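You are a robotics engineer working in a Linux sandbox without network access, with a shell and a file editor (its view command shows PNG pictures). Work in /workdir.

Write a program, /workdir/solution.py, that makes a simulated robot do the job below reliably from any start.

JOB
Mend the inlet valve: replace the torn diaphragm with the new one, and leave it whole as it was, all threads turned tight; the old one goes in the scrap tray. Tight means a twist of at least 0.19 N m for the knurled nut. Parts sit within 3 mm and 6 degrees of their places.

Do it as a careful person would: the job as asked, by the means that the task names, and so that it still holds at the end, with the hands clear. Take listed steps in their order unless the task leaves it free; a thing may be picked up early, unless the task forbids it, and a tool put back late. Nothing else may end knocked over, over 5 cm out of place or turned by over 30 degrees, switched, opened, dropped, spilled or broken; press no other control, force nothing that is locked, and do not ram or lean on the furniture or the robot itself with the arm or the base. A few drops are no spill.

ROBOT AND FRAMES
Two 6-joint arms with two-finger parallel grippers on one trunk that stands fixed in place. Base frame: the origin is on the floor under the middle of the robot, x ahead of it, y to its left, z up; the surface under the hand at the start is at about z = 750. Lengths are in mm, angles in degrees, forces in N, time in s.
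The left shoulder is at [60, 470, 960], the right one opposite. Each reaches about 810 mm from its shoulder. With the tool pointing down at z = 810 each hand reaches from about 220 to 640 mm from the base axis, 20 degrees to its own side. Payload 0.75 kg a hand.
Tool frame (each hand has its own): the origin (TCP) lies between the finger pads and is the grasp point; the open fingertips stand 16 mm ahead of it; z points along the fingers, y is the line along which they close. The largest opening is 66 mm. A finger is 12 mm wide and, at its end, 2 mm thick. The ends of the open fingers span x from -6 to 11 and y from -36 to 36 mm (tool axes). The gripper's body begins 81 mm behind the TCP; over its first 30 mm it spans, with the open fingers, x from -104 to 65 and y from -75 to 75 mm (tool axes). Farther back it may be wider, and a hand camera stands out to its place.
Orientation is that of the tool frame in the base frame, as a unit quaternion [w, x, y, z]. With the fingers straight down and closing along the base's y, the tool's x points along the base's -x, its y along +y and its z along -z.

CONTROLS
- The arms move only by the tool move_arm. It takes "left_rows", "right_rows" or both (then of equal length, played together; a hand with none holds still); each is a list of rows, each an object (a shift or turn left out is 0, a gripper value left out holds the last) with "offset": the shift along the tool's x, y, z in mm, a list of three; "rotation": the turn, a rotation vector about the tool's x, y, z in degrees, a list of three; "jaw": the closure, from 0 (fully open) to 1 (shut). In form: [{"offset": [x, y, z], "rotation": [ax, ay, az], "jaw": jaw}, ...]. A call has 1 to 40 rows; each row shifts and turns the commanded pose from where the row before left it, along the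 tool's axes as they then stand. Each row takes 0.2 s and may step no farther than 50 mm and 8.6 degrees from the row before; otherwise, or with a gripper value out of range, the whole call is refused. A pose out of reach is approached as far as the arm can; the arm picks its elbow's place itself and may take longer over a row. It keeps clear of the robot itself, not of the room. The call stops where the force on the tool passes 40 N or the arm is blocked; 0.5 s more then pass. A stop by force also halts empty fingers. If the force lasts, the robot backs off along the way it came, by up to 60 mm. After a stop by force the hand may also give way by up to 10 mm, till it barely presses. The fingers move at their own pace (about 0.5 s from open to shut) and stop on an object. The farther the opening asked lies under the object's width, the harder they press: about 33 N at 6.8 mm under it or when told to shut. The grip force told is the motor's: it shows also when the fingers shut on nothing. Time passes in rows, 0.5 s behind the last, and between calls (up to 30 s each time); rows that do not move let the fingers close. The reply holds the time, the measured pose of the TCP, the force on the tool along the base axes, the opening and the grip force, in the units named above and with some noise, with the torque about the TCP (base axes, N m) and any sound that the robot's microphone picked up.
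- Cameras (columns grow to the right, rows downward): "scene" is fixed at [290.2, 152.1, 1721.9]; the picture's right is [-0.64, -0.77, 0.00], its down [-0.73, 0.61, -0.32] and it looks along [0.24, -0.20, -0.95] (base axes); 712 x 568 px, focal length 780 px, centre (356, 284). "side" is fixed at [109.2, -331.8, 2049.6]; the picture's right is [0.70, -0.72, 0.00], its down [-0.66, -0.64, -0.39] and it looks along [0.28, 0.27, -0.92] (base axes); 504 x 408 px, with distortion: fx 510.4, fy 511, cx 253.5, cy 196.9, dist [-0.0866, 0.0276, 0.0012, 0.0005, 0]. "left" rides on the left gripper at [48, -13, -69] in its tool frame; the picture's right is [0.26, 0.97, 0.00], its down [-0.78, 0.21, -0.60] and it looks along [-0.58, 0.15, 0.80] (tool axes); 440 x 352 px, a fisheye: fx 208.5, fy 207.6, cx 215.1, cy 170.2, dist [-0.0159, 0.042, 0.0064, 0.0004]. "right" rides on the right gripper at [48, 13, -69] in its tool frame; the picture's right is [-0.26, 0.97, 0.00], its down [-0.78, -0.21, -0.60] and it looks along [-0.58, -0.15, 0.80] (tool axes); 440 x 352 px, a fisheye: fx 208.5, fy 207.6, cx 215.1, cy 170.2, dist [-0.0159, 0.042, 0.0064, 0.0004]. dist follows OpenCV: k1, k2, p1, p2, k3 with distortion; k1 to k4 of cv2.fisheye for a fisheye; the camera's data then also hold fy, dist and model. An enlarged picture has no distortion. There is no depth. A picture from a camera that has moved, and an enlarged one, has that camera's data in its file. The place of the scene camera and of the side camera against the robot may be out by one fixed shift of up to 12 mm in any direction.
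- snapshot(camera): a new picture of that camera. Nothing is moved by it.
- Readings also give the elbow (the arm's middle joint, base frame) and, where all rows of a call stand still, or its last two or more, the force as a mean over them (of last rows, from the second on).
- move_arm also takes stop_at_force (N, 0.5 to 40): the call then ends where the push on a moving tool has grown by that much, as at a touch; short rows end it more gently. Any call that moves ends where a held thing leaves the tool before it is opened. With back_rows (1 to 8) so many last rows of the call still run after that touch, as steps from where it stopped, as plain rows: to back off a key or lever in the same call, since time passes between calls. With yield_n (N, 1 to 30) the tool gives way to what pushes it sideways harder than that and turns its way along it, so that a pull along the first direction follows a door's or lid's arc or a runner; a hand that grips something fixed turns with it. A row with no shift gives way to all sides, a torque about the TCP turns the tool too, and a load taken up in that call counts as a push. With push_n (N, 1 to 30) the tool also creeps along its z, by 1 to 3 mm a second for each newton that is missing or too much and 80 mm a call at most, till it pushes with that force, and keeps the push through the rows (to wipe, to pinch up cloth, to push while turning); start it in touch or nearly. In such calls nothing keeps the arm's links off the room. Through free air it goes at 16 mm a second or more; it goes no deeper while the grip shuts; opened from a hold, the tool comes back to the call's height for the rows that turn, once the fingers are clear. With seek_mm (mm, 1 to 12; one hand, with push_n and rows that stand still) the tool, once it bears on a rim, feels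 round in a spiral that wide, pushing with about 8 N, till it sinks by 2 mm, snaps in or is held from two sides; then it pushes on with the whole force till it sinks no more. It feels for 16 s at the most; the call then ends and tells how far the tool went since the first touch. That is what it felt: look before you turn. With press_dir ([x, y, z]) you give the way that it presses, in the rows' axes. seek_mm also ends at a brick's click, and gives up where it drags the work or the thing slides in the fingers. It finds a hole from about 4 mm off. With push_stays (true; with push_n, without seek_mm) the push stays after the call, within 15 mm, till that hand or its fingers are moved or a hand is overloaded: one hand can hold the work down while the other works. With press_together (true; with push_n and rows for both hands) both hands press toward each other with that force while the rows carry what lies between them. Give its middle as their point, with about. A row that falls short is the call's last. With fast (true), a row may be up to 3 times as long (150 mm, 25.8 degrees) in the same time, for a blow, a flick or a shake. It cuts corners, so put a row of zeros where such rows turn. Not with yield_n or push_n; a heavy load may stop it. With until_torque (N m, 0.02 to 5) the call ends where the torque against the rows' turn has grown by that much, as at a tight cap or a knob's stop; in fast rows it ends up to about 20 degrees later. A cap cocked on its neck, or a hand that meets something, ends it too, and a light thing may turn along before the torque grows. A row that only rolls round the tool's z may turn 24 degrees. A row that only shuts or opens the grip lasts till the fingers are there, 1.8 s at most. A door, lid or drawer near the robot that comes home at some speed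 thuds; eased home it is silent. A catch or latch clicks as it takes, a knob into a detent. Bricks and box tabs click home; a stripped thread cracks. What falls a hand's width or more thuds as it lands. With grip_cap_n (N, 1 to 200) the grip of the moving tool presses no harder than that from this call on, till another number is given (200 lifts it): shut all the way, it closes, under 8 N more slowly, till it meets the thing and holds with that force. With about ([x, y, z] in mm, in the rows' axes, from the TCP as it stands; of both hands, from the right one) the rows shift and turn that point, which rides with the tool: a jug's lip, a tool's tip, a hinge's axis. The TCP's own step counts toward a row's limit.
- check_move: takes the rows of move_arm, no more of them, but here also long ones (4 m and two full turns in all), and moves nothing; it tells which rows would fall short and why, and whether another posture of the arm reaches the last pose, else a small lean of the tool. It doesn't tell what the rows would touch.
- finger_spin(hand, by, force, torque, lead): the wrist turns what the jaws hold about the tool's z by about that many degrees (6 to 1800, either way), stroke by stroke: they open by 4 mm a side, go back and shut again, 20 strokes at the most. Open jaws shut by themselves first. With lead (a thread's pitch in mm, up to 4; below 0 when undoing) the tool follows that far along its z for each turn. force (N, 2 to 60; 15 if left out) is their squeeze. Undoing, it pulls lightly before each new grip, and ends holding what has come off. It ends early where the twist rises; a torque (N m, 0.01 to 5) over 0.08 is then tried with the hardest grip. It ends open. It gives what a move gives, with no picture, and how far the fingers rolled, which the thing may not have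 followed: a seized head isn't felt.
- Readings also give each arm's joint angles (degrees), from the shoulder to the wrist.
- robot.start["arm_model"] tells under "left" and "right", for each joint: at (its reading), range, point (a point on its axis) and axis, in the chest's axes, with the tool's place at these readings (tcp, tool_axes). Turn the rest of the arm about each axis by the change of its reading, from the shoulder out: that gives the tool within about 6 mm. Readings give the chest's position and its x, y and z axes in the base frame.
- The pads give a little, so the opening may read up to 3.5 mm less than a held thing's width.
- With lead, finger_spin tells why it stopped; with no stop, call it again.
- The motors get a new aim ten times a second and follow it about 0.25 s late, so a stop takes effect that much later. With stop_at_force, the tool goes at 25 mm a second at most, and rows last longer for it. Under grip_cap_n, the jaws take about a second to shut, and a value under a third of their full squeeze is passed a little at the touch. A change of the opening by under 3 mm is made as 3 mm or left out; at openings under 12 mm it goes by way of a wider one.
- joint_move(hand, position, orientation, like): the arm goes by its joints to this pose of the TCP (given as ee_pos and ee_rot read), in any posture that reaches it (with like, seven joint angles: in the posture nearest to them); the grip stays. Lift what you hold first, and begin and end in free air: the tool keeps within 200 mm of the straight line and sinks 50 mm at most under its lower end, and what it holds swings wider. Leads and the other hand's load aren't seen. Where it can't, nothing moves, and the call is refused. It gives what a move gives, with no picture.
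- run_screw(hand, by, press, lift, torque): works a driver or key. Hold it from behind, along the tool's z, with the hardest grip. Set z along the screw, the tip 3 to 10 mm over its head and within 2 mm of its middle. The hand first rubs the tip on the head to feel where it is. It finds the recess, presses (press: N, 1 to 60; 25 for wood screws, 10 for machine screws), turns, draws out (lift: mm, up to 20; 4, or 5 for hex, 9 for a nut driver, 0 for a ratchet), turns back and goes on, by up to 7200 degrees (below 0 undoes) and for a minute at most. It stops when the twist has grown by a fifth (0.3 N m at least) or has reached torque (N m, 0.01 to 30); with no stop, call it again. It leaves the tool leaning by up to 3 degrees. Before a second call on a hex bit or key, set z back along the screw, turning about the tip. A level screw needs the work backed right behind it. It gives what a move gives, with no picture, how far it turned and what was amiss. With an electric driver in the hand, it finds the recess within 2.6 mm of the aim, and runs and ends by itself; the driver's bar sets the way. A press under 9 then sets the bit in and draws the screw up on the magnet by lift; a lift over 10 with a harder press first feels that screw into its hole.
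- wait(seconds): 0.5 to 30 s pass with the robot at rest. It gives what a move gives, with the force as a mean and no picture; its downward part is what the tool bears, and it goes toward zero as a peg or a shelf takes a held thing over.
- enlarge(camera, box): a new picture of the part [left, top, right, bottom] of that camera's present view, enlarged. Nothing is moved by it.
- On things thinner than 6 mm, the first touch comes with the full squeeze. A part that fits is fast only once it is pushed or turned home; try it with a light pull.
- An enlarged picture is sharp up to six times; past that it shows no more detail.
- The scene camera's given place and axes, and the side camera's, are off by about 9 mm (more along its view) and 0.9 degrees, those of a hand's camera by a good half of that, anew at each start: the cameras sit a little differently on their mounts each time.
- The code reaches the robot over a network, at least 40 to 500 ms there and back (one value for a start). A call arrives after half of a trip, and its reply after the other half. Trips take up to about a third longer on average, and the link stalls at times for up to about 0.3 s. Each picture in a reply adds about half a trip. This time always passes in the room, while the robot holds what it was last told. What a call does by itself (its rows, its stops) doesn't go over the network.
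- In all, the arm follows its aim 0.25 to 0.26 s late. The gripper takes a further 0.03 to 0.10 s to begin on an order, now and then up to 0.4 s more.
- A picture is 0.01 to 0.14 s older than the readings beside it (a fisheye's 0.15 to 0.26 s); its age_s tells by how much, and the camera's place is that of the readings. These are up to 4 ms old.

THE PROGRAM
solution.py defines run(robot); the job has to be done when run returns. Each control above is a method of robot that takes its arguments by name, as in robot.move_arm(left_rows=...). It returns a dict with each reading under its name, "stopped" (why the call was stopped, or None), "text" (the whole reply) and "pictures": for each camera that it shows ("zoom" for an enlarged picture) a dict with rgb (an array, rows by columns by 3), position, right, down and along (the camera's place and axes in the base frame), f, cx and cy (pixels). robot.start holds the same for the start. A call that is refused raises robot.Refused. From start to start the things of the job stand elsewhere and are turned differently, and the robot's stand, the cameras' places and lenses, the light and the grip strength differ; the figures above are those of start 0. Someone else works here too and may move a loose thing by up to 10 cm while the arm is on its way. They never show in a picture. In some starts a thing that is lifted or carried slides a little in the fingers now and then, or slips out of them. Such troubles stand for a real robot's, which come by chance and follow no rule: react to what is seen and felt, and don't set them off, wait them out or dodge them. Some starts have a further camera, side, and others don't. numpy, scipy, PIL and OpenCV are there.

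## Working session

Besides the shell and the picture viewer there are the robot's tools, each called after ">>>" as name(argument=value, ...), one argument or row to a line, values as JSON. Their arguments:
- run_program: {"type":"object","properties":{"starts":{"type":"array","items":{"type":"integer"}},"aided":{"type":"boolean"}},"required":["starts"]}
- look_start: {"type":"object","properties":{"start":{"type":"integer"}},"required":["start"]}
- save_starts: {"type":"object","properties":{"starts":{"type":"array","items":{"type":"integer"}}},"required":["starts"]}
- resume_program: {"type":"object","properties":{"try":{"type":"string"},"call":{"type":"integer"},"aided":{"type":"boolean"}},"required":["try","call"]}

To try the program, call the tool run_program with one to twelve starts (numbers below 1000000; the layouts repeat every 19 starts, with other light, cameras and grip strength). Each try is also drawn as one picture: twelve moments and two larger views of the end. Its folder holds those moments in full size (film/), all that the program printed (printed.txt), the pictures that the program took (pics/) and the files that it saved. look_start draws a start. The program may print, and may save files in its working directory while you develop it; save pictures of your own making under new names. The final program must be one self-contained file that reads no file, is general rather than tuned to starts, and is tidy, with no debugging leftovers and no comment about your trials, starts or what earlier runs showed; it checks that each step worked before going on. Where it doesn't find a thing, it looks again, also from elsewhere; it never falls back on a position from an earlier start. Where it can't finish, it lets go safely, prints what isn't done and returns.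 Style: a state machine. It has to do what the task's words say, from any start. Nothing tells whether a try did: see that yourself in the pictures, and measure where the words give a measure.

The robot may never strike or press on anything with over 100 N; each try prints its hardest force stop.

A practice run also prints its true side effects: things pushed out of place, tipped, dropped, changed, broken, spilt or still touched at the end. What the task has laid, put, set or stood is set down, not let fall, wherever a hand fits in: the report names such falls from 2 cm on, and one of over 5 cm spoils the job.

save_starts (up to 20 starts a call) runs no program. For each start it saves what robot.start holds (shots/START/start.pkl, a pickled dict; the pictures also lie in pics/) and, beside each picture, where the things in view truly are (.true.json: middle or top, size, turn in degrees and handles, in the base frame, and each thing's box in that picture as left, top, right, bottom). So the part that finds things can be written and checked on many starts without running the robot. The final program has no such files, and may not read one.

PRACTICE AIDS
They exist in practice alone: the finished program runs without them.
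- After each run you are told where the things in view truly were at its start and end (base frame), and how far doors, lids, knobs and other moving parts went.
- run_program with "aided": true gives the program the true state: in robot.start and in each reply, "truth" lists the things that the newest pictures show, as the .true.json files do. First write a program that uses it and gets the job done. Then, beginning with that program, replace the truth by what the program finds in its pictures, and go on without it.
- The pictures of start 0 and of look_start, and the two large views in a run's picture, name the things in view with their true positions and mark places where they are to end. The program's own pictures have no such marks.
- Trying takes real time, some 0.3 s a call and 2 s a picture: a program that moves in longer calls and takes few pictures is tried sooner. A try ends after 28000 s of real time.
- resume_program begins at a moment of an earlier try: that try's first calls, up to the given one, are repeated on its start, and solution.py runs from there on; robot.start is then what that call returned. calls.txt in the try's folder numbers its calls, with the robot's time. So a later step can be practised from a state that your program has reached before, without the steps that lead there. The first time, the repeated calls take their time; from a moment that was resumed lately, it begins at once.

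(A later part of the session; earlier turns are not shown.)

>>> run_program(
  starts=[134,135,136,137,138,139,140,141,142,143,144,145],
  aided=false,
)

```text
start 134: the program ran to its end; ended at 1200 s after 914 calls; force stops 0; side effects: none; picture: runs/058_start134/film.png
truly, at the start (base frame, mm): inlet valve body middle [471.0, -135.0, 816.0], turned -66.0 degrees; new diaphragm middle [463.0, -333.0, 770.0], turned -37.0 degrees; valve bonnet middle [471.0, -135.0, 832.0], turned -66.0 degrees; spacer ring middle [471.0, -135.0, 819.0], turned -66.0 degrees; solenoid coil middle [460.0, -139.0, 839.0], turned -66.0 degrees; yoke plate middle [471.0, -135.0, 857.0], turned -66.0 degrees; coil plug middle [439.0, -149.0, 842.0], turned -66.0 degrees; knurled nut middle [456.0, -100.0, 869.0], turned -66.0 degrees; knurled nut middle [486.0, -170.0, 869.0], turned -66.0 degrees; inlet scrap top [417.0, 141.0, 763.0], turned -86.0 degrees; scrap tray middle [417.0, 141.0, 770.0], turned -86.0 degrees; inlet valve parts board middle [491.0, -70.0, 754.0], turned -86.0 degrees
truly, at the end (base frame, mm): inlet valve body middle [470.0, -134.0, 816.0], turned -66.0 degrees; new diaphragm middle [471.0, -135.0, 800.0], turned 64.0 degrees; valve bonnet middle [470.0, -135.0, 832.0], turned -66.0 degrees; spacer ring middle [470.0, -135.0, 819.0], turned -66.0 degrees; solenoid coil middle [460.0, -140.0, 839.0], turned -66.0 degrees; yoke plate middle [471.0, -135.0, 857.0], turned -66.0 degrees; coil plug middle [438.0, -150.0, 842.0], turned -66.0 degrees; knurled nut middle [455.0, -100.0, 869.0], turned -163.0 degrees; knurled nut middle [486.0, -169.0, 869.0], turned 178.0 degrees; torn diaphragm middle [417.0, 141.0,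 774.0], turned -116.0 degrees; inlet scrap top [418.0, 141.0, 763.0], turned -86.0 degrees; teal napkin middle [620.0, -505.0, 769.0], its own corners [[691.0, -513.0, 752.0], [665.0, -587.0, 751.0], [624.0, -536.0, 799.0], [642.0, -422.0, 751.0]], 26% lying open; scrap tray middle [418.0, 141.0, 770.0], turned -86.0 degrees; green shorts middle [702.0, 479.0, 781.0], its own corners (two of the hem, then the upper outer ends) [[742.0, 525.0, 751.0], [636.0, 506.0, 751.0], [624.0, 494.0, 784.0], [699.0, 584.0, 752.0]], the middle of its top edge [622.0, 444.0, 807.0], 22% lying open
The valve is mended, its nuts took 0.43 and 0.37 N m, and the torn diaphragm lies in the scrap tray.

start 135: the program ran to its end; ended at 1766 s after 1145 calls; force stops 2, the hardest at 40 N; side effects: none; picture: runs/058_start135/film.png
truly, at the start (base frame, mm): inlet valve body middle [471.0, -48.0, 816.0], turned -44.0 degrees; new diaphragm middle [473.0, -227.0, 770.0], turned 163.0 degrees; valve bonnet middle [471.0, -48.0, 832.0], turned -44.0 degrees; spacer ring middle [471.0, -48.0, 819.0], turned -44.0 degrees; solenoid coil middle [463.0, -57.0, 839.0], turned -44.0 degrees; yoke plate middle [471.0, -48.0, 857.0], turned -44.0 degrees; coil plug middle [447.0, -73.0, 842.0], turned -44.0 degrees; knurled nut middle [444.0, -22.0, 869.0], turned -44.0 degrees; knurled nut middle [499.0, -75.0, 869.0], turned -44.0 degrees; inlet scrap top [410.0, 187.0, 763.0], turned -88.0 degrees; scrap tray middle [410.0, 187.0, 770.0], turned -88.0 degrees; inlet valve parts board middle [476.0, -27.0, 754.0], turned -88.0 degrees
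truly, at the end (base frame, mm): inlet valve body middle [460.0, -58.0, 816.0], turned -43.0 degrees; new diaphragm middle [461.0, -57.0, 800.0], turned 105.0 degrees; valve bonnet middle [460.0, -57.0, 832.0], turned -43.0 degrees; spacer ring middle [460.0, -56.0, 819.0], turned -43.0 degrees; solenoid coil middle [452.0, -65.0, 839.0], turned -43.0 degrees; yoke plate middle [460.0, -57.0, 857.0], turned -43.0 degrees; coil plug middle [436.0, -82.0, 842.0], turned -43.0 degrees; knurled nut middle [432.0, -32.0, 869.0], turned -154.0 degrees; knurled nut middle [488.0, -83.0, 869.0], turned 170.0 degrees; torn diaphragm middle [408.0, 187.0, 774.0], turned 122.0 degrees; inlet scrap top [409.0, 186.0, 763.0], turned -89.0 degrees; scrap tray middle [409.0, 186.0, 770.0], turned -89.0 degrees; teal napkin middle [619.0, -506.0, 769.0], its own corners [[691.0, -514.0, 752.0], [665.0, -587.0, 751.0], [624.0, -536.0, 799.0], [642.0, -422.0, 751.0]], 26% lying open; green shorts middle [702.0, 478.0, 781.0], its own corners (two of the hem, then the upper outer ends) [[743.0, 525.0, 751.0], [636.0, 505.0, 751.0], [624.0, 494.0, 784.0], [699.0, 584.0, 752.0]], the middle of its top edge [622.0, 444.0, 807.0], 22% lying open
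run_nuts_down: the knurled nut is not where it was
The valve is mended, its nuts took 0.38 and 0.40 N m, and the torn diaphragm lies in the scrap tray.

start 136: the program ran to its end; ended at 1187 s after 835 calls; force stops 0; side effects: none; picture: runs/058_start136/film.png
truly, at the start (base frame, mm): inlet valve body middle [486.0, -199.0, 816.0], turned -98.0 degrees; new diaphragm middle [536.0, -370.0, 770.0], turned 50.0 degrees; valve bonnet middle [486.0, -199.0, 832.0], turned -98.0 degrees; spacer ring middle [486.0, -199.0, 819.0], turned -98.0 degrees; solenoid coil middle [475.0, -197.0, 839.0], turned -98.0 degrees; yoke plate middle [486.0, -199.0, 857.0], turned -98.0 degrees; coil plug middle [451.0, -194.0, 842.0], turned -98.0 degrees; knurled nut middle [491.0, -161.0, 869.0], turned -98.0 degrees; knurled nut middle [481.0, -236.0, 869.0], turned -98.0 degrees; inlet scrap top [443.0, 84.0, 763.0], turned -87.0 degrees; scrap tray middle [443.0, 84.0, 770.0], turned -87.0 degrees; inlet valve parts board middle [514.0, -128.0, 754.0], turned -87.0 degrees; teal napkin middle [669.0, -556.0, 769.0], its own corners [[741.0, -564.0, 752.0], [715.0, -637.0, 751.0], [674.0, -586.0, 799.0], [692.0, -472.0, 751.0]], 26% lying open
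truly, at the end (base frame, mm): inlet valve body middle [484.0, -196.0, 816.0], turned -94.0 degrees; new diaphragm middle [484.0, -196.0, 800.0], turned 120.0 degrees; valve bonnet middle [485.0, -196.0, 832.0], turned -94.0 degrees; spacer ring middle [484.0, -196.0, 819.0], turned -94.0 degrees; solenoid coil middle [474.0, -195.0, 839.0], turned -94.0 degrees; yoke plate middle [485.0, -197.0, 857.0], turned -94.0 degrees; coil plug middle [450.0, -193.0, 842.0], turned -94.0 degrees; knurled nut middle [487.0, -159.0, 869.0], turned 166.0 degrees; knurled nut middle [481.0, -234.0, 869.0], turned 145.0 degrees; torn diaphragm middle [446.0, 84.0, 774.0], turned -118.0 degrees; inlet scrap top [444.0, 84.0, 763.0], turned -87.0 degrees; teal napkin middle [669.0, -556.0, 769.0], its own corners [[741.0, -564.0, 752.0], [715.0, -637.0, 751.0], [674.0, -586.0, 799.0], [692.0, -472.0, 751.0]], 26% lying open; inlet valve parts board middle [515.0, -128.0, 754.0], turned -87.0 degrees; scrap tray middle [444.0, 84.0, 770.0], turned -87.0 degrees
The valve is mended, its nuts took 0.36 and 0.39 N m, and the torn diaphragm lies in the scrap tray.

start 137: the program ran to its end; ended at 1285 s after 887 calls; force stops 0; side effects: none; picture: runs/058_start137/film.png
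truly, at the start (base frame, mm): inlet valve body middle [428.0, -96.0, 816.0], turned -89.0 degrees; new diaphragm middle [411.0, -233.0, 770.0], turned -100.0 degrees; valve bonnet middle [428.0, -96.0, 832.0], turned -89.0 degrees; spacer ring middle [428.0, -96.0, 819.0], turned -89.0 degrees; solenoid coil middle [416.0, -96.0, 839.0], turned -89.0 degrees; yoke plate middle [428.0, -96.0, 857.0], turned -89.0 degrees; coil plug middle [393.0, -97.0, 842.0], turned -89.0 degrees; knurled nut middle [427.0, -58.0, 869.0], turned -89.0 degrees; knurled nut middle [429.0, -134.0, 869.0], turned -89.0 degrees; inlet scrap top [435.0, 186.0, 763.0], turned -100.0 degrees; scrap tray middle [435.0, 186.0, 770.0], turned -100.0 degrees; inlet valve parts board middle [456.0, -36.0, 754.0], turned -100.0 degrees; teal napkin middle [619.0, -506.0, 769.0], its own corners [[691.0, -514.0, 752.0], [665.0, -587.0, 751.0], [624.0, -536.0, 799.0], [642.0, -422.0, 751.0]], 26% lying open; inlet valve leaflet middle [758.0, 107.0, 883.0], turned -96.0 degrees
truly, at the end (base frame, mm): inlet valve body middle [425.0, -95.0, 816.0], turned -87.0 degrees; new diaphragm middle [425.0, -94.0, 800.0], turned 2.0 degrees; valve bonnet middle [425.0, -94.0, 832.0], turned -87.0 degrees; spacer ring middle [425.0, -94.0, 819.0], turned -87.0 degrees; solenoid coil middle [413.0, -95.0, 839.0], turned -87.0 degrees; yoke plate middle [425.0, -94.0, 857.0], turned -87.0 degrees; coil plug middle [390.0, -96.0, 842.0], turned -87.0 degrees; knurled nut middle [423.0, -57.0, 869.0], turned -176.0 degrees; knurled nut middle [427.0, -132.0, 869.0], turned 154.0 degrees; torn diaphragm middle [433.0, 185.0, 774.0], turned -70.0 degrees; inlet scrap top [435.0, 186.0, 763.0], turned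 -100.0 degrees; scrap tray middle [435.0, 186.0, 770.0], turned -100.0 degrees; teal napkin middle [619.0, -506.0, 769.0], its own corners [[691.0, -514.0, 752.0], [665.0, -587.0, 751.0], [624.0, -536.0, 799.0], [642.0, -422.0, 751.0]], 26% lying open; green shorts middle [702.0, 478.0, 781.0], its own corners (two of the hem, then the upper outer ends) [[743.0, 525.0, 751.0], [636.0, 505.0, 751.0], [624.0, 494.0, 784.0], [699.0, 584.0, 752.0]], the middle of its top edge [622.0, 444.0, 807.0], 22% lying open
build_up: something has slipped out of the right hand
The valve is mended, its nuts took 0.39 and 0.30 N m, and the torn diaphragm lies in the scrap tray.

start 138: the program ran to its end; ended at 1418 s after 890 calls; force stops 0; side effects: none; picture: runs/058_start138/film.png
truly, at the start (base frame, mm): inlet valve body middle [448.0, -82.0, 816.0], turned -87.0 degrees; new diaphragm middle [418.0, -215.0, 770.0], turned -129.0 degrees; valve bonnet middle [448.0, -82.0, 832.0], turned -87.0 degrees; solenoid coil middle [437.0, -83.0, 839.0], turned -87.0 degrees; yoke plate middle [448.0, -82.0, 857.0], turned -87.0 degrees; coil plug middle [413.0, -84.0, 842.0], turned -87.0 degrees; knurled nut middle [446.0, -44.0, 869.0], turned -87.0 degrees; knurled nut middle [450.0, -120.0, 869.0], turned -87.0 degrees; inlet scrap top [435.0, 162.0, 763.0], turned -97.0 degrees; scrap tray middle [435.0, 162.0, 770.0], turned -97.0 degrees; inlet valve parts board middle [470.0, -58.0, 754.0], turned -97.0 degrees
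truly, at the end (base frame, mm): inlet valve body middle [437.0, -85.0, 816.0], turned -84.0 degrees; new diaphragm middle [437.0, -84.0, 800.0], turned -20.0 degrees; valve bonnet middle [437.0, -85.0, 832.0], turned -84.0 degrees; spacer ring middle [438.0, -85.0, 819.0], turned -84.0 degrees; solenoid coil middle [426.0, -87.0, 839.0], turned -84.0 degrees; yoke plate middle [437.0, -85.0, 857.0], turned -84.0 degrees; coil plug middle [403.0, -89.0, 842.0], turned -84.0 degrees; knurled nut middle [433.0, -47.0, 869.0], turned 180.0 degrees; knurled nut middle [441.0, -122.0, 869.0], turned 152.0 degrees; torn diaphragm middle [435.0, 163.0, 774.0], turned -68.0 degrees; inlet scrap top [435.0, 162.0, 763.0], turned -97.0 degrees; scrap tray middle [435.0, 162.0, 770.0], turned -97.0 degrees; teal napkin middle [620.0, -505.0, 769.0], its own corners [[691.0, -513.0, 752.0], [665.0, -587.0, 751.0], [624.0, -536.0, 799.0], [642.0, -422.0, 751.0]], 26% lying open; green shorts middle [702.0, 479.0, 781.0], its own corners (two of the hem, then the upper outer ends) [[742.0, 525.0, 751.0], [636.0, 506.0, 751.0], [624.0, 494.0, 784.0], [699.0, 584.0, 752.0]], the middle of its top edge [622.0, 444.0, 807.0], 22% lying open
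The valve is mended, its nuts took 0.40 and 0.37 N m, and the torn diaphragm lies in the scrap tray.

start 139: the program ran to its end; ended at 1297 s after 989 calls; force stops 0; side effects: none; picture: runs/058_start139/film.png
truly, at the start (base frame, mm): inlet valve body middle [491.0, -140.0, 816.0], turned -83.0 degrees; new diaphragm middle [421.0, -267.0, 770.0], turned -145.0 degrees; valve bonnet middle [491.0, -140.0, 832.0], turned -83.0 degrees; spacer ring middle [491.0, -140.0, 819.0], turned -83.0 degrees; solenoid coil middle [480.0, -141.0, 839.0], turned -83.0 degrees; yoke plate middle [491.0, -140.0, 857.0], turned -83.0 degrees; coil plug middle [456.0, -144.0, 842.0], turned -83.0 degrees; knurled nut middle [486.0, -102.0, 869.0], turned -83.0 degrees; knurled nut middle [496.0, -178.0, 869.0], turned -83.0 degrees; inlet scrap top [463.0, 113.0, 763.0], turned -96.0 degrees; scrap tray middle [463.0, 113.0, 770.0], turned -96.0 degrees; inlet valve parts board middle [498.0, -107.0, 754.0], turned -96.0 degrees
truly, at the end (base frame, mm): inlet valve body middle [485.0, -139.0, 816.0], turned -78.0 degrees; new diaphragm middle [485.0, -139.0, 800.0], turned 0.0 degrees; valve bonnet middle [485.0, -139.0, 832.0], turned -78.0 degrees; solenoid coil middle [474.0, -142.0, 839.0], turned -78.0 degrees; yoke plate middle [485.0, -139.0, 857.0], turned -78.0 degrees; coil plug middle [451.0, -147.0, 842.0], turned -78.0 degrees; knurled nut middle [477.0, -101.0, 869.0], turned 175.0 degrees; knurled nut middle [492.0, -176.0, 869.0], turned 139.0 degrees; torn diaphragm middle [464.0, 112.0, 774.0], turned -125.0 degrees; inlet scrap top [463.0, 113.0, 763.0], turned -96.0 degrees; teal napkin middle [620.0, -555.0,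 769.0], its own corners [[691.0, -563.0, 752.0], [665.0, -637.0, 751.0], [624.0, -586.0, 799.0], [642.0, -472.0, 751.0]], 26% lying open; scrap tray middle [463.0, 113.0, 770.0], turned -96.0 degrees; inlet valve parts board middle [499.0, -107.0, 754.0], turned -96.0 degrees; green shorts middle [702.0, 429.0, 781.0], its own corners (two of the hem, then the upper outer ends) [[742.0, 475.0, 751.0], [636.0, 456.0, 751.0], [624.0, 444.0, 784.0], [699.0, 534.0, 752.0]], the middle of its top edge [622.0, 394.0, 807.0], 22% lying open
strip: the grip on the yoke is 40.0 mm wide
recover: the valve is not to be found
recover: the valve is not to be found
recover: the valve is not to be found
recover: the valve is not to be found
The valve is mended, its nuts took 0.37 and 0.35 N m, and the torn diaphragm lies in the scrap tray.

start 140: the program ran to its end; ended at 1484 s after 1007 calls; force stops 0; side effects: none; picture: runs/058_start140/film.png
truly, at the start (base frame, mm): inlet valve body middle [457.0, 55.0, 816.0], turned -91.0 degrees; new diaphragm middle [411.0, -187.0, 770.0], turned 10.0 degrees; valve bonnet middle [457.0, 55.0, 832.0], turned -91.0 degrees; spacer ring middle [457.0, 55.0, 819.0], turned -91.0 degrees; solenoid coil middle [446.0, 55.0, 839.0], turned -91.0 degrees; yoke plate middle [457.0, 55.0, 857.0], turned -91.0 degrees; coil plug middle [422.0, 56.0, 842.0], turned -91.0 degrees; knurled nut middle [458.0, 93.0, 869.0], turned -91.0 degrees; knurled nut middle [457.0, 17.0, 869.0], turned -91.0 degrees; inlet scrap top [423.0, 244.0, 763.0], turned -93.0 degrees; scrap tray middle [423.0, 244.0, 770.0], turned -93.0 degrees; inlet valve parts board middle [470.0, 25.0, 754.0], turned -93.0 degrees
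truly, at the end (base frame, mm): inlet valve body middle [451.0, 56.0, 816.0], turned -90.0 degrees; new diaphragm middle [452.0, 56.0, 800.0], turned -4.0 degrees; valve bonnet middle [452.0, 57.0, 832.0], turned -90.0 degrees; spacer ring middle [451.0, 57.0, 819.0], turned -90.0 degrees; solenoid coil middle [441.0, 56.0, 839.0], turned -90.0 degrees; yoke plate middle [452.0, 56.0, 857.0], turned -90.0 degrees; coil plug middle [417.0, 56.0, 842.0], turned -90.0 degrees; knurled nut middle [451.0, 94.0, 869.0], turned 177.0 degrees; knurled nut middle [452.0, 18.0, 869.0], turned -170.0 degrees; torn diaphragm middle [426.0, 243.0, 774.0], turned -4.0 degrees; inlet scrap top [423.0, 244.0, 763.0], turned -93.0 degrees; scrap tray middle [423.0, 244.0, 770.0], turned -93.0 degrees; teal napkin middle [619.0, -456.0, 769.0], its own corners [[691.0, -464.0, 752.0], [665.0, -537.0, 751.0], [624.0, -486.0, 799.0], [642.0, -372.0, 751.0]], 26% lying open; green shorts middle [702.0, 528.0, 781.0], its own corners (two of the hem, then the upper outer ends) [[743.0, 575.0, 751.0], [636.0, 555.0, 751.0], [624.0, 544.0, 784.0], [699.0, 634.0, 752.0]], the middle of its top edge [622.0, 494.0, 807.0], 22% lying open
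run_nuts_down: the knurled nut is not where it was
The valve is mended, its nuts took 0.39 and 0.35 N m, and the torn diaphragm lies in the scrap tray.

start 141: the program ran to its end; ended at 1650 s after 972 calls; force stops 0; side effects: none; picture: runs/058_start141/film.png
truly, at the start (base frame, mm): inlet valve body middle [567.0, -200.0, 816.0], turned -128.0 degrees; new diaphragm middle [435.0, -279.0, 767.0], turned -160.0 degrees; valve bonnet middle [567.0, -200.0, 832.0], turned -128.0 degrees; spacer ring middle [567.0, -200.0, 819.0], turned -128.0 degrees; solenoid coil middle [558.0, -193.0, 839.0], turned -128.0 degrees; yoke plate middle [567.0, -200.0, 857.0], turned -128.0 degrees; coil plug middle [539.0, -178.0, 842.0], turned -128.0 degrees; knurled nut middle [590.0, -170.0, 869.0], turned -128.0 degrees; knurled nut middle [544.0, -230.0, 869.0], turned -128.0 degrees; inlet scrap top [500.0, 85.0, 763.0], turned -90.0 degrees; scrap tray middle [500.0, 85.0, 770.0], turned -90.0 degrees
truly, at the end (base frame, mm): inlet valve body middle [564.0, -199.0, 816.0], turned -129.0 degrees; new diaphragm middle [564.0, -199.0, 800.0], turned -120.0 degrees; valve bonnet middle [564.0, -200.0, 832.0], turned -129.0 degrees; spacer ring middle [565.0, -200.0, 819.0], turned -130.0 degrees; solenoid coil middle [555.0, -193.0, 839.0], turned -129.0 degrees; yoke plate middle [564.0, -200.0, 857.0], turned -129.0 degrees; coil plug middle [537.0, -178.0, 842.0], turned -129.0 degrees; knurled nut middle [587.0, -170.0, 869.0], turned 131.0 degrees; knurled nut middle [540.0, -229.0, 869.0], turned 102.0 degrees; torn diaphragm middle [502.0, 83.0, 774.0], turned -91.0 degrees; inlet scrap top [500.0, 85.0, 763.0], turned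 -90.0 degrees
The valve is mended, its nuts took 0.39 and 0.40 N m, and the torn diaphragm lies in the scrap tray.

start 142: the program ran to its end; ended at 1300 s after 1035 calls; force stops 0; side effects: none; picture: runs/058_start142/film.png
truly, at the start (base frame, mm): inlet valve body middle [469.0, 47.0, 816.0], turned -75.0 degrees; new diaphragm middle [482.0, -121.0, 770.0], turned -99.0 degrees; valve bonnet middle [469.0, 47.0, 832.0], turned -75.0 degrees; spacer ring middle [469.0, 47.0, 819.0], turned -75.0 degrees; solenoid coil middle [458.0, 44.0, 839.0], turned -75.0 degrees; yoke plate middle [469.0, 47.0, 857.0], turned -75.0 degrees; coil plug middle [435.0, 38.0, 842.0], turned -75.0 degrees; knurled nut middle [459.0, 84.0, 869.0], turned -75.0 degrees; knurled nut middle [479.0, 11.0, 869.0], turned -75.0 degrees; inlet scrap top [459.0, 272.0, 763.0], turned -96.0 degrees; scrap tray middle [459.0, 272.0, 770.0], turned -96.0 degrees; inlet valve parts board middle [498.0, 52.0, 754.0], turned -96.0 degrees
truly, at the end (base frame, mm): inlet valve body middle [467.0, 50.0, 816.0], turned -74.0 degrees; new diaphragm middle [468.0, 50.0, 800.0], turned -83.0 degrees; plunger middle [468.0, 50.0, 819.0], turned -95.0 degrees; return spring middle [468.0, 51.0, 835.0], turned -103.0 degrees; valve bonnet middle [468.0, 50.0, 832.0], turned -74.0 degrees; spacer ring middle [469.0, 50.0, 819.0], turned -74.0 degrees; solenoid coil middle [457.0, 47.0, 839.0], turned -74.0 degrees; yoke plate middle [468.0, 50.0, 857.0], turned -74.0 degrees; coil plug middle [435.0, 41.0, 842.0], turned -74.0 degrees; knurled nut middle [457.0, 86.0, 869.0], turned -144.0 degrees; knurled nut middle [478.0, 13.0, 869.0], turned -177.0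 degrees; torn diaphragm middle [460.0, 275.0, 774.0], turned -5.0 degrees; inlet scrap top [460.0, 273.0, 763.0], turned -96.0 degrees; scrap tray middle [460.0, 273.0, 770.0], turned -96.0 degrees; teal napkin middle [620.0, -405.0, 769.0], its own corners [[691.0, -413.0, 752.0], [665.0, -487.0, 751.0], [624.0, -436.0, 799.0], [642.0, -322.0, 751.0]], 26% lying open
build_up: something has slipped out of the left hand
The valve is mended, its nuts took 0.35 and 0.26 N m, and the torn diaphragm lies in the scrap tray.

start 143: the program ran to its end; ended at 1399 s after 1027 calls; force stops 0; side effects: none; picture: runs/058_start143/film.png
truly, at the start (base frame, mm): inlet valve body middle [438.0, -17.0, 816.0], turned -96.0 degrees; new diaphragm middle [453.0, -206.0, 770.0], turned 138.0 degrees; valve bonnet middle [438.0, -17.0, 832.0], turned -96.0 degrees; spacer ring middle [438.0, -17.0, 819.0], turned -96.0 degrees; solenoid coil middle [427.0, -16.0, 839.0], turned -96.0 degrees; yoke plate middle [438.0, -17.0, 857.0], turned -96.0 degrees; coil plug middle [404.0, -13.0, 842.0], turned -96.0 degrees; knurled nut middle [442.0, 21.0, 869.0], turned -96.0 degrees; knurled nut middle [434.0, -55.0, 869.0], turned -96.0 degrees; inlet scrap top [417.0, 146.0, 763.0], turned -92.0 degrees; inlet valve parts board middle [471.0, -71.0, 754.0], turned -92.0 degrees; scrap tray middle [417.0, 146.0, 770.0], turned -92.0 degrees
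truly, at the end (base frame, mm): inlet valve body middle [394.0, -54.0, 816.0], turned -91.0 degrees; new diaphragm middle [394.0, -55.0, 800.0], turned -146.0 degrees; valve bonnet middle [395.0, -54.0, 832.0], turned -91.0 degrees; spacer ring middle [394.0, -55.0, 819.0], turned -91.0 degrees; solenoid coil middle [384.0, -54.0, 839.0], turned -91.0 degrees; yoke plate middle [225.0, -247.0, 754.0], turned -120.0 degrees; coil plug middle [360.0, -53.0, 842.0], turned -91.0 degrees; knurled nut middle [516.0, -258.0, 766.0], turned -22.0 degrees; knurled nut middle [301.0, -263.0, 757.0], turned 3.0 degrees; torn diaphragm middle [262.0, 44.0, 761.0], turned -122.0 degrees; inlet scrap top [416.0, 145.0, 763.0], turned -92.0 degrees; teal napkin middle [619.0, -506.0, 769.0], its own corners [[691.0, -514.0, 752.0], [665.0, -587.0, 751.0], [624.0, -536.0, 799.0], [642.0, -422.0, 751.0]], 26% lying open; scrap tray middle [416.0, 145.0, 770.0], turned -92.0 degrees; green shorts middle [702.0, 478.0, 781.0], its own corners (two of the hem, then the upper outer ends) [[743.0, 525.0, 751.0], [636.0, 505.0, 751.0], [624.0, 494.0, 784.0], [699.0, 584.0, 752.0]], the middle of its top edge [622.0, 444.0, 807.0], 22% lying open
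move_plunger: the plunger does not sit right
build_up: the yoke is not where it was
build_up: no hand gets at the yoke
build_up: no hand gets at the yoke
build_up: no hand gets at the yoke
build_up: no hand gets at the yoke
build_up: no hand gets at the yoke
build_up: no hand gets at the yoke
build_up: no hand gets at the yoke
Not done: the yoke is not fitted; the nuts are not tightened; the torn diaphragm is not in the scrap tray; build_up was given up.

start 144: the program ran to its end; ended at 1452 s after 1012 calls; force stops 0; side effects: none; picture: runs/058_start144/film.png
truly, at the start (base frame, mm): inlet valve body middle [476.0, 47.0, 816.0], turned -102.0 degrees; new diaphragm middle [421.0, -160.0, 770.0], turned -118.0 degrees; valve bonnet middle [476.0, 47.0, 832.0], turned -102.0 degrees; spacer ring middle [476.0, 47.0, 819.0], turned -102.0 degrees; solenoid coil middle [465.0, 49.0, 839.0], turned -102.0 degrees; yoke plate middle [476.0, 47.0, 857.0], turned -102.0 degrees; coil plug middle [442.0, 54.0, 842.0], turned -102.0 degrees; knurled nut middle [484.0, 84.0, 869.0], turned -102.0 degrees; knurled nut middle [469.0, 10.0, 869.0], turned -102.0 degrees; inlet scrap top [428.0, 200.0, 763.0], turned -87.0 degrees; inlet valve parts board middle [500.0, -11.0, 754.0], turned -87.0 degrees; scrap tray middle [428.0, 200.0, 770.0], turned -87.0 degrees
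truly, at the end (base frame, mm): inlet valve body middle [473.0, 50.0, 816.0], turned -101.0 degrees; new diaphragm middle [473.0, 50.0, 800.0], turned -138.0 degrees; valve bonnet middle [474.0, 50.0, 832.0], turned -101.0 degrees; spacer ring middle [474.0, 50.0, 819.0], turned -101.0 degrees; solenoid coil middle [463.0, 52.0, 839.0], turned -101.0 degrees; yoke plate middle [474.0, 50.0, 857.0], turned -101.0 degrees; coil plug middle [440.0, 56.0, 842.0], turned -101.0 degrees; knurled nut middle [480.0, 87.0, 869.0], turned 153.0 degrees; knurled nut middle [466.0, 13.0, 869.0], turned 115.0 degrees; torn diaphragm middle [427.0, 199.0, 774.0], turned 2.0 degrees; inlet scrap top [428.0, 201.0, 763.0], turned -87.0 degrees; scrap tray middle [428.0, 201.0, 770.0], turned -87.0 degrees; teal napkin middle [619.0, -456.0, 769.0], its own corners [[691.0, -464.0, 752.0], [665.0, -537.0, 751.0], [624.0, -486.0, 799.0], [642.0, -372.0, 751.0]], 26% lying open; green shorts middle [702.0, 528.0, 781.0], its own corners (two of the hem, then the upper outer ends) [[743.0, 575.0, 751.0], [636.0, 555.0, 751.0], [624.0, 544.0, 784.0], [699.0, 634.0, 752.0]], the middle of its top edge [622.0, 494.0, 807.0], 22% lying open
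The valve is mended, its nuts took 0.33 and 0.32 N m, and the torn diaphragm lies in the scrap tray.

start 145: the program ran to its end; ended at 1406 s after 1060 calls; force stops 0; side effects: none; picture: runs/058_start145/film.png
truly, at the start (base frame, mm): inlet valve body middle [479.0, -56.0, 816.0], turned -72.0 degrees; new diaphragm middle [500.0, -266.0, 770.0], turned 40.0 degrees; valve bonnet middle [479.0, -56.0, 832.0], turned -72.0 degrees; solenoid coil middle [468.0, -60.0, 839.0], turned -72.0 degrees; yoke plate middle [479.0, -56.0, 857.0], turned -72.0 degrees; coil plug middle [445.0, -67.0, 842.0], turned -72.0 degrees; knurled nut middle [467.0, -20.0, 869.0], turned -72.0 degrees; knurled nut middle [490.0, -93.0, 869.0], turned -72.0 degrees; inlet scrap top [401.0, 183.0, 763.0], turned -83.0 degrees; inlet valve parts board middle [487.0, -23.0, 754.0], turned -83.0 degrees; scrap tray middle [401.0, 183.0, 770.0], turned -83.0 degrees
truly, at the end (base frame, mm): inlet valve body middle [475.0, -51.0, 816.0], turned -73.0 degrees; new diaphragm middle [475.0, -51.0, 800.0], turned 131.0 degrees; valve bonnet middle [475.0, -51.0, 832.0], turned -74.0 degrees; spacer ring middle [475.0, -52.0, 819.0], turned -73.0 degrees; solenoid coil middle [464.0, -55.0, 839.0], turned -74.0 degrees; yoke plate middle [475.0, -51.0, 857.0], turned -74.0 degrees; coil plug middle [442.0, -62.0, 842.0], turned -74.0 degrees; knurled nut middle [464.0, -14.0, 869.0], turned -177.0 degrees; knurled nut middle [485.0, -87.0, 869.0], turned -113.0 degrees; torn diaphragm middle [398.0, 185.0, 774.0], turned -113.0 degrees; inlet scrap top [401.0, 183.0, 763.0], turned -83.0 degrees; scrap tray middle [401.0, 183.0, 770.0], turned -83.0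 degrees; teal napkin middle [619.0, -506.0, 769.0], its own corners [[691.0, -514.0, 752.0], [665.0, -587.0, 751.0], [624.0, -536.0, 799.0], [642.0, -422.0, 751.0]], 26% lying open; green shorts middle [702.0, 478.0, 781.0], its own corners (two of the hem, then the upper outer ends) [[743.0, 525.0, 751.0], [636.0, 505.0, 751.0], [624.0, 494.0, 784.0], [699.0, 584.0, 752.0]], the middle of its top edge [622.0, 444.0, 807.0], 22% lying open
build_up: something has slipped out of the right hand
The valve is mended, its nuts took 0.33 and 0.35 N m, and the torn diaphragm lies in the scrap tray.
```

```bash
cd /workdir; cmp solution.py final_058.py && echo same; wc -l solution.py src/*.py; cat runs/058_start143/printed.txt; ls runs/058_start143 | head; wc -l runs/058_start143/calls.txt
```

```text
same
  2474 solution.py
    91 src/a_head.py
   108 src/b_solid.py
    56 src/c_models.py
   200 src/d_vision.py
   141 src/e_eyes.py
    58 src/f_chain.py
   258 src/g_arm.py
    95 src/h_survey.py
   340 src/i_bench.py
   143 src/j_ground.py
   599 src/k_hand.py
   385 src/l_job.py
  4948 total
move_plunger: the plunger does not sit right
build_up: the yoke is not where it was
build_up: no hand gets at the yoke
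build_up: no hand gets at the yoke
build_up: no hand gets at the yoke
build_up: no hand gets at the yoke
build_up: no hand gets at the yoke
build_up: no hand gets at the yoke
build_up: no hand gets at the yoke
Not done: the yoke is not fitted; the nuts are not tightened; the torn diaphragm is not in the scrap tray; build_up was given up.
calls.txt
film
film.png
pics
printed.txt
solution.py
1027 runs/058_start143/calls.txt
```

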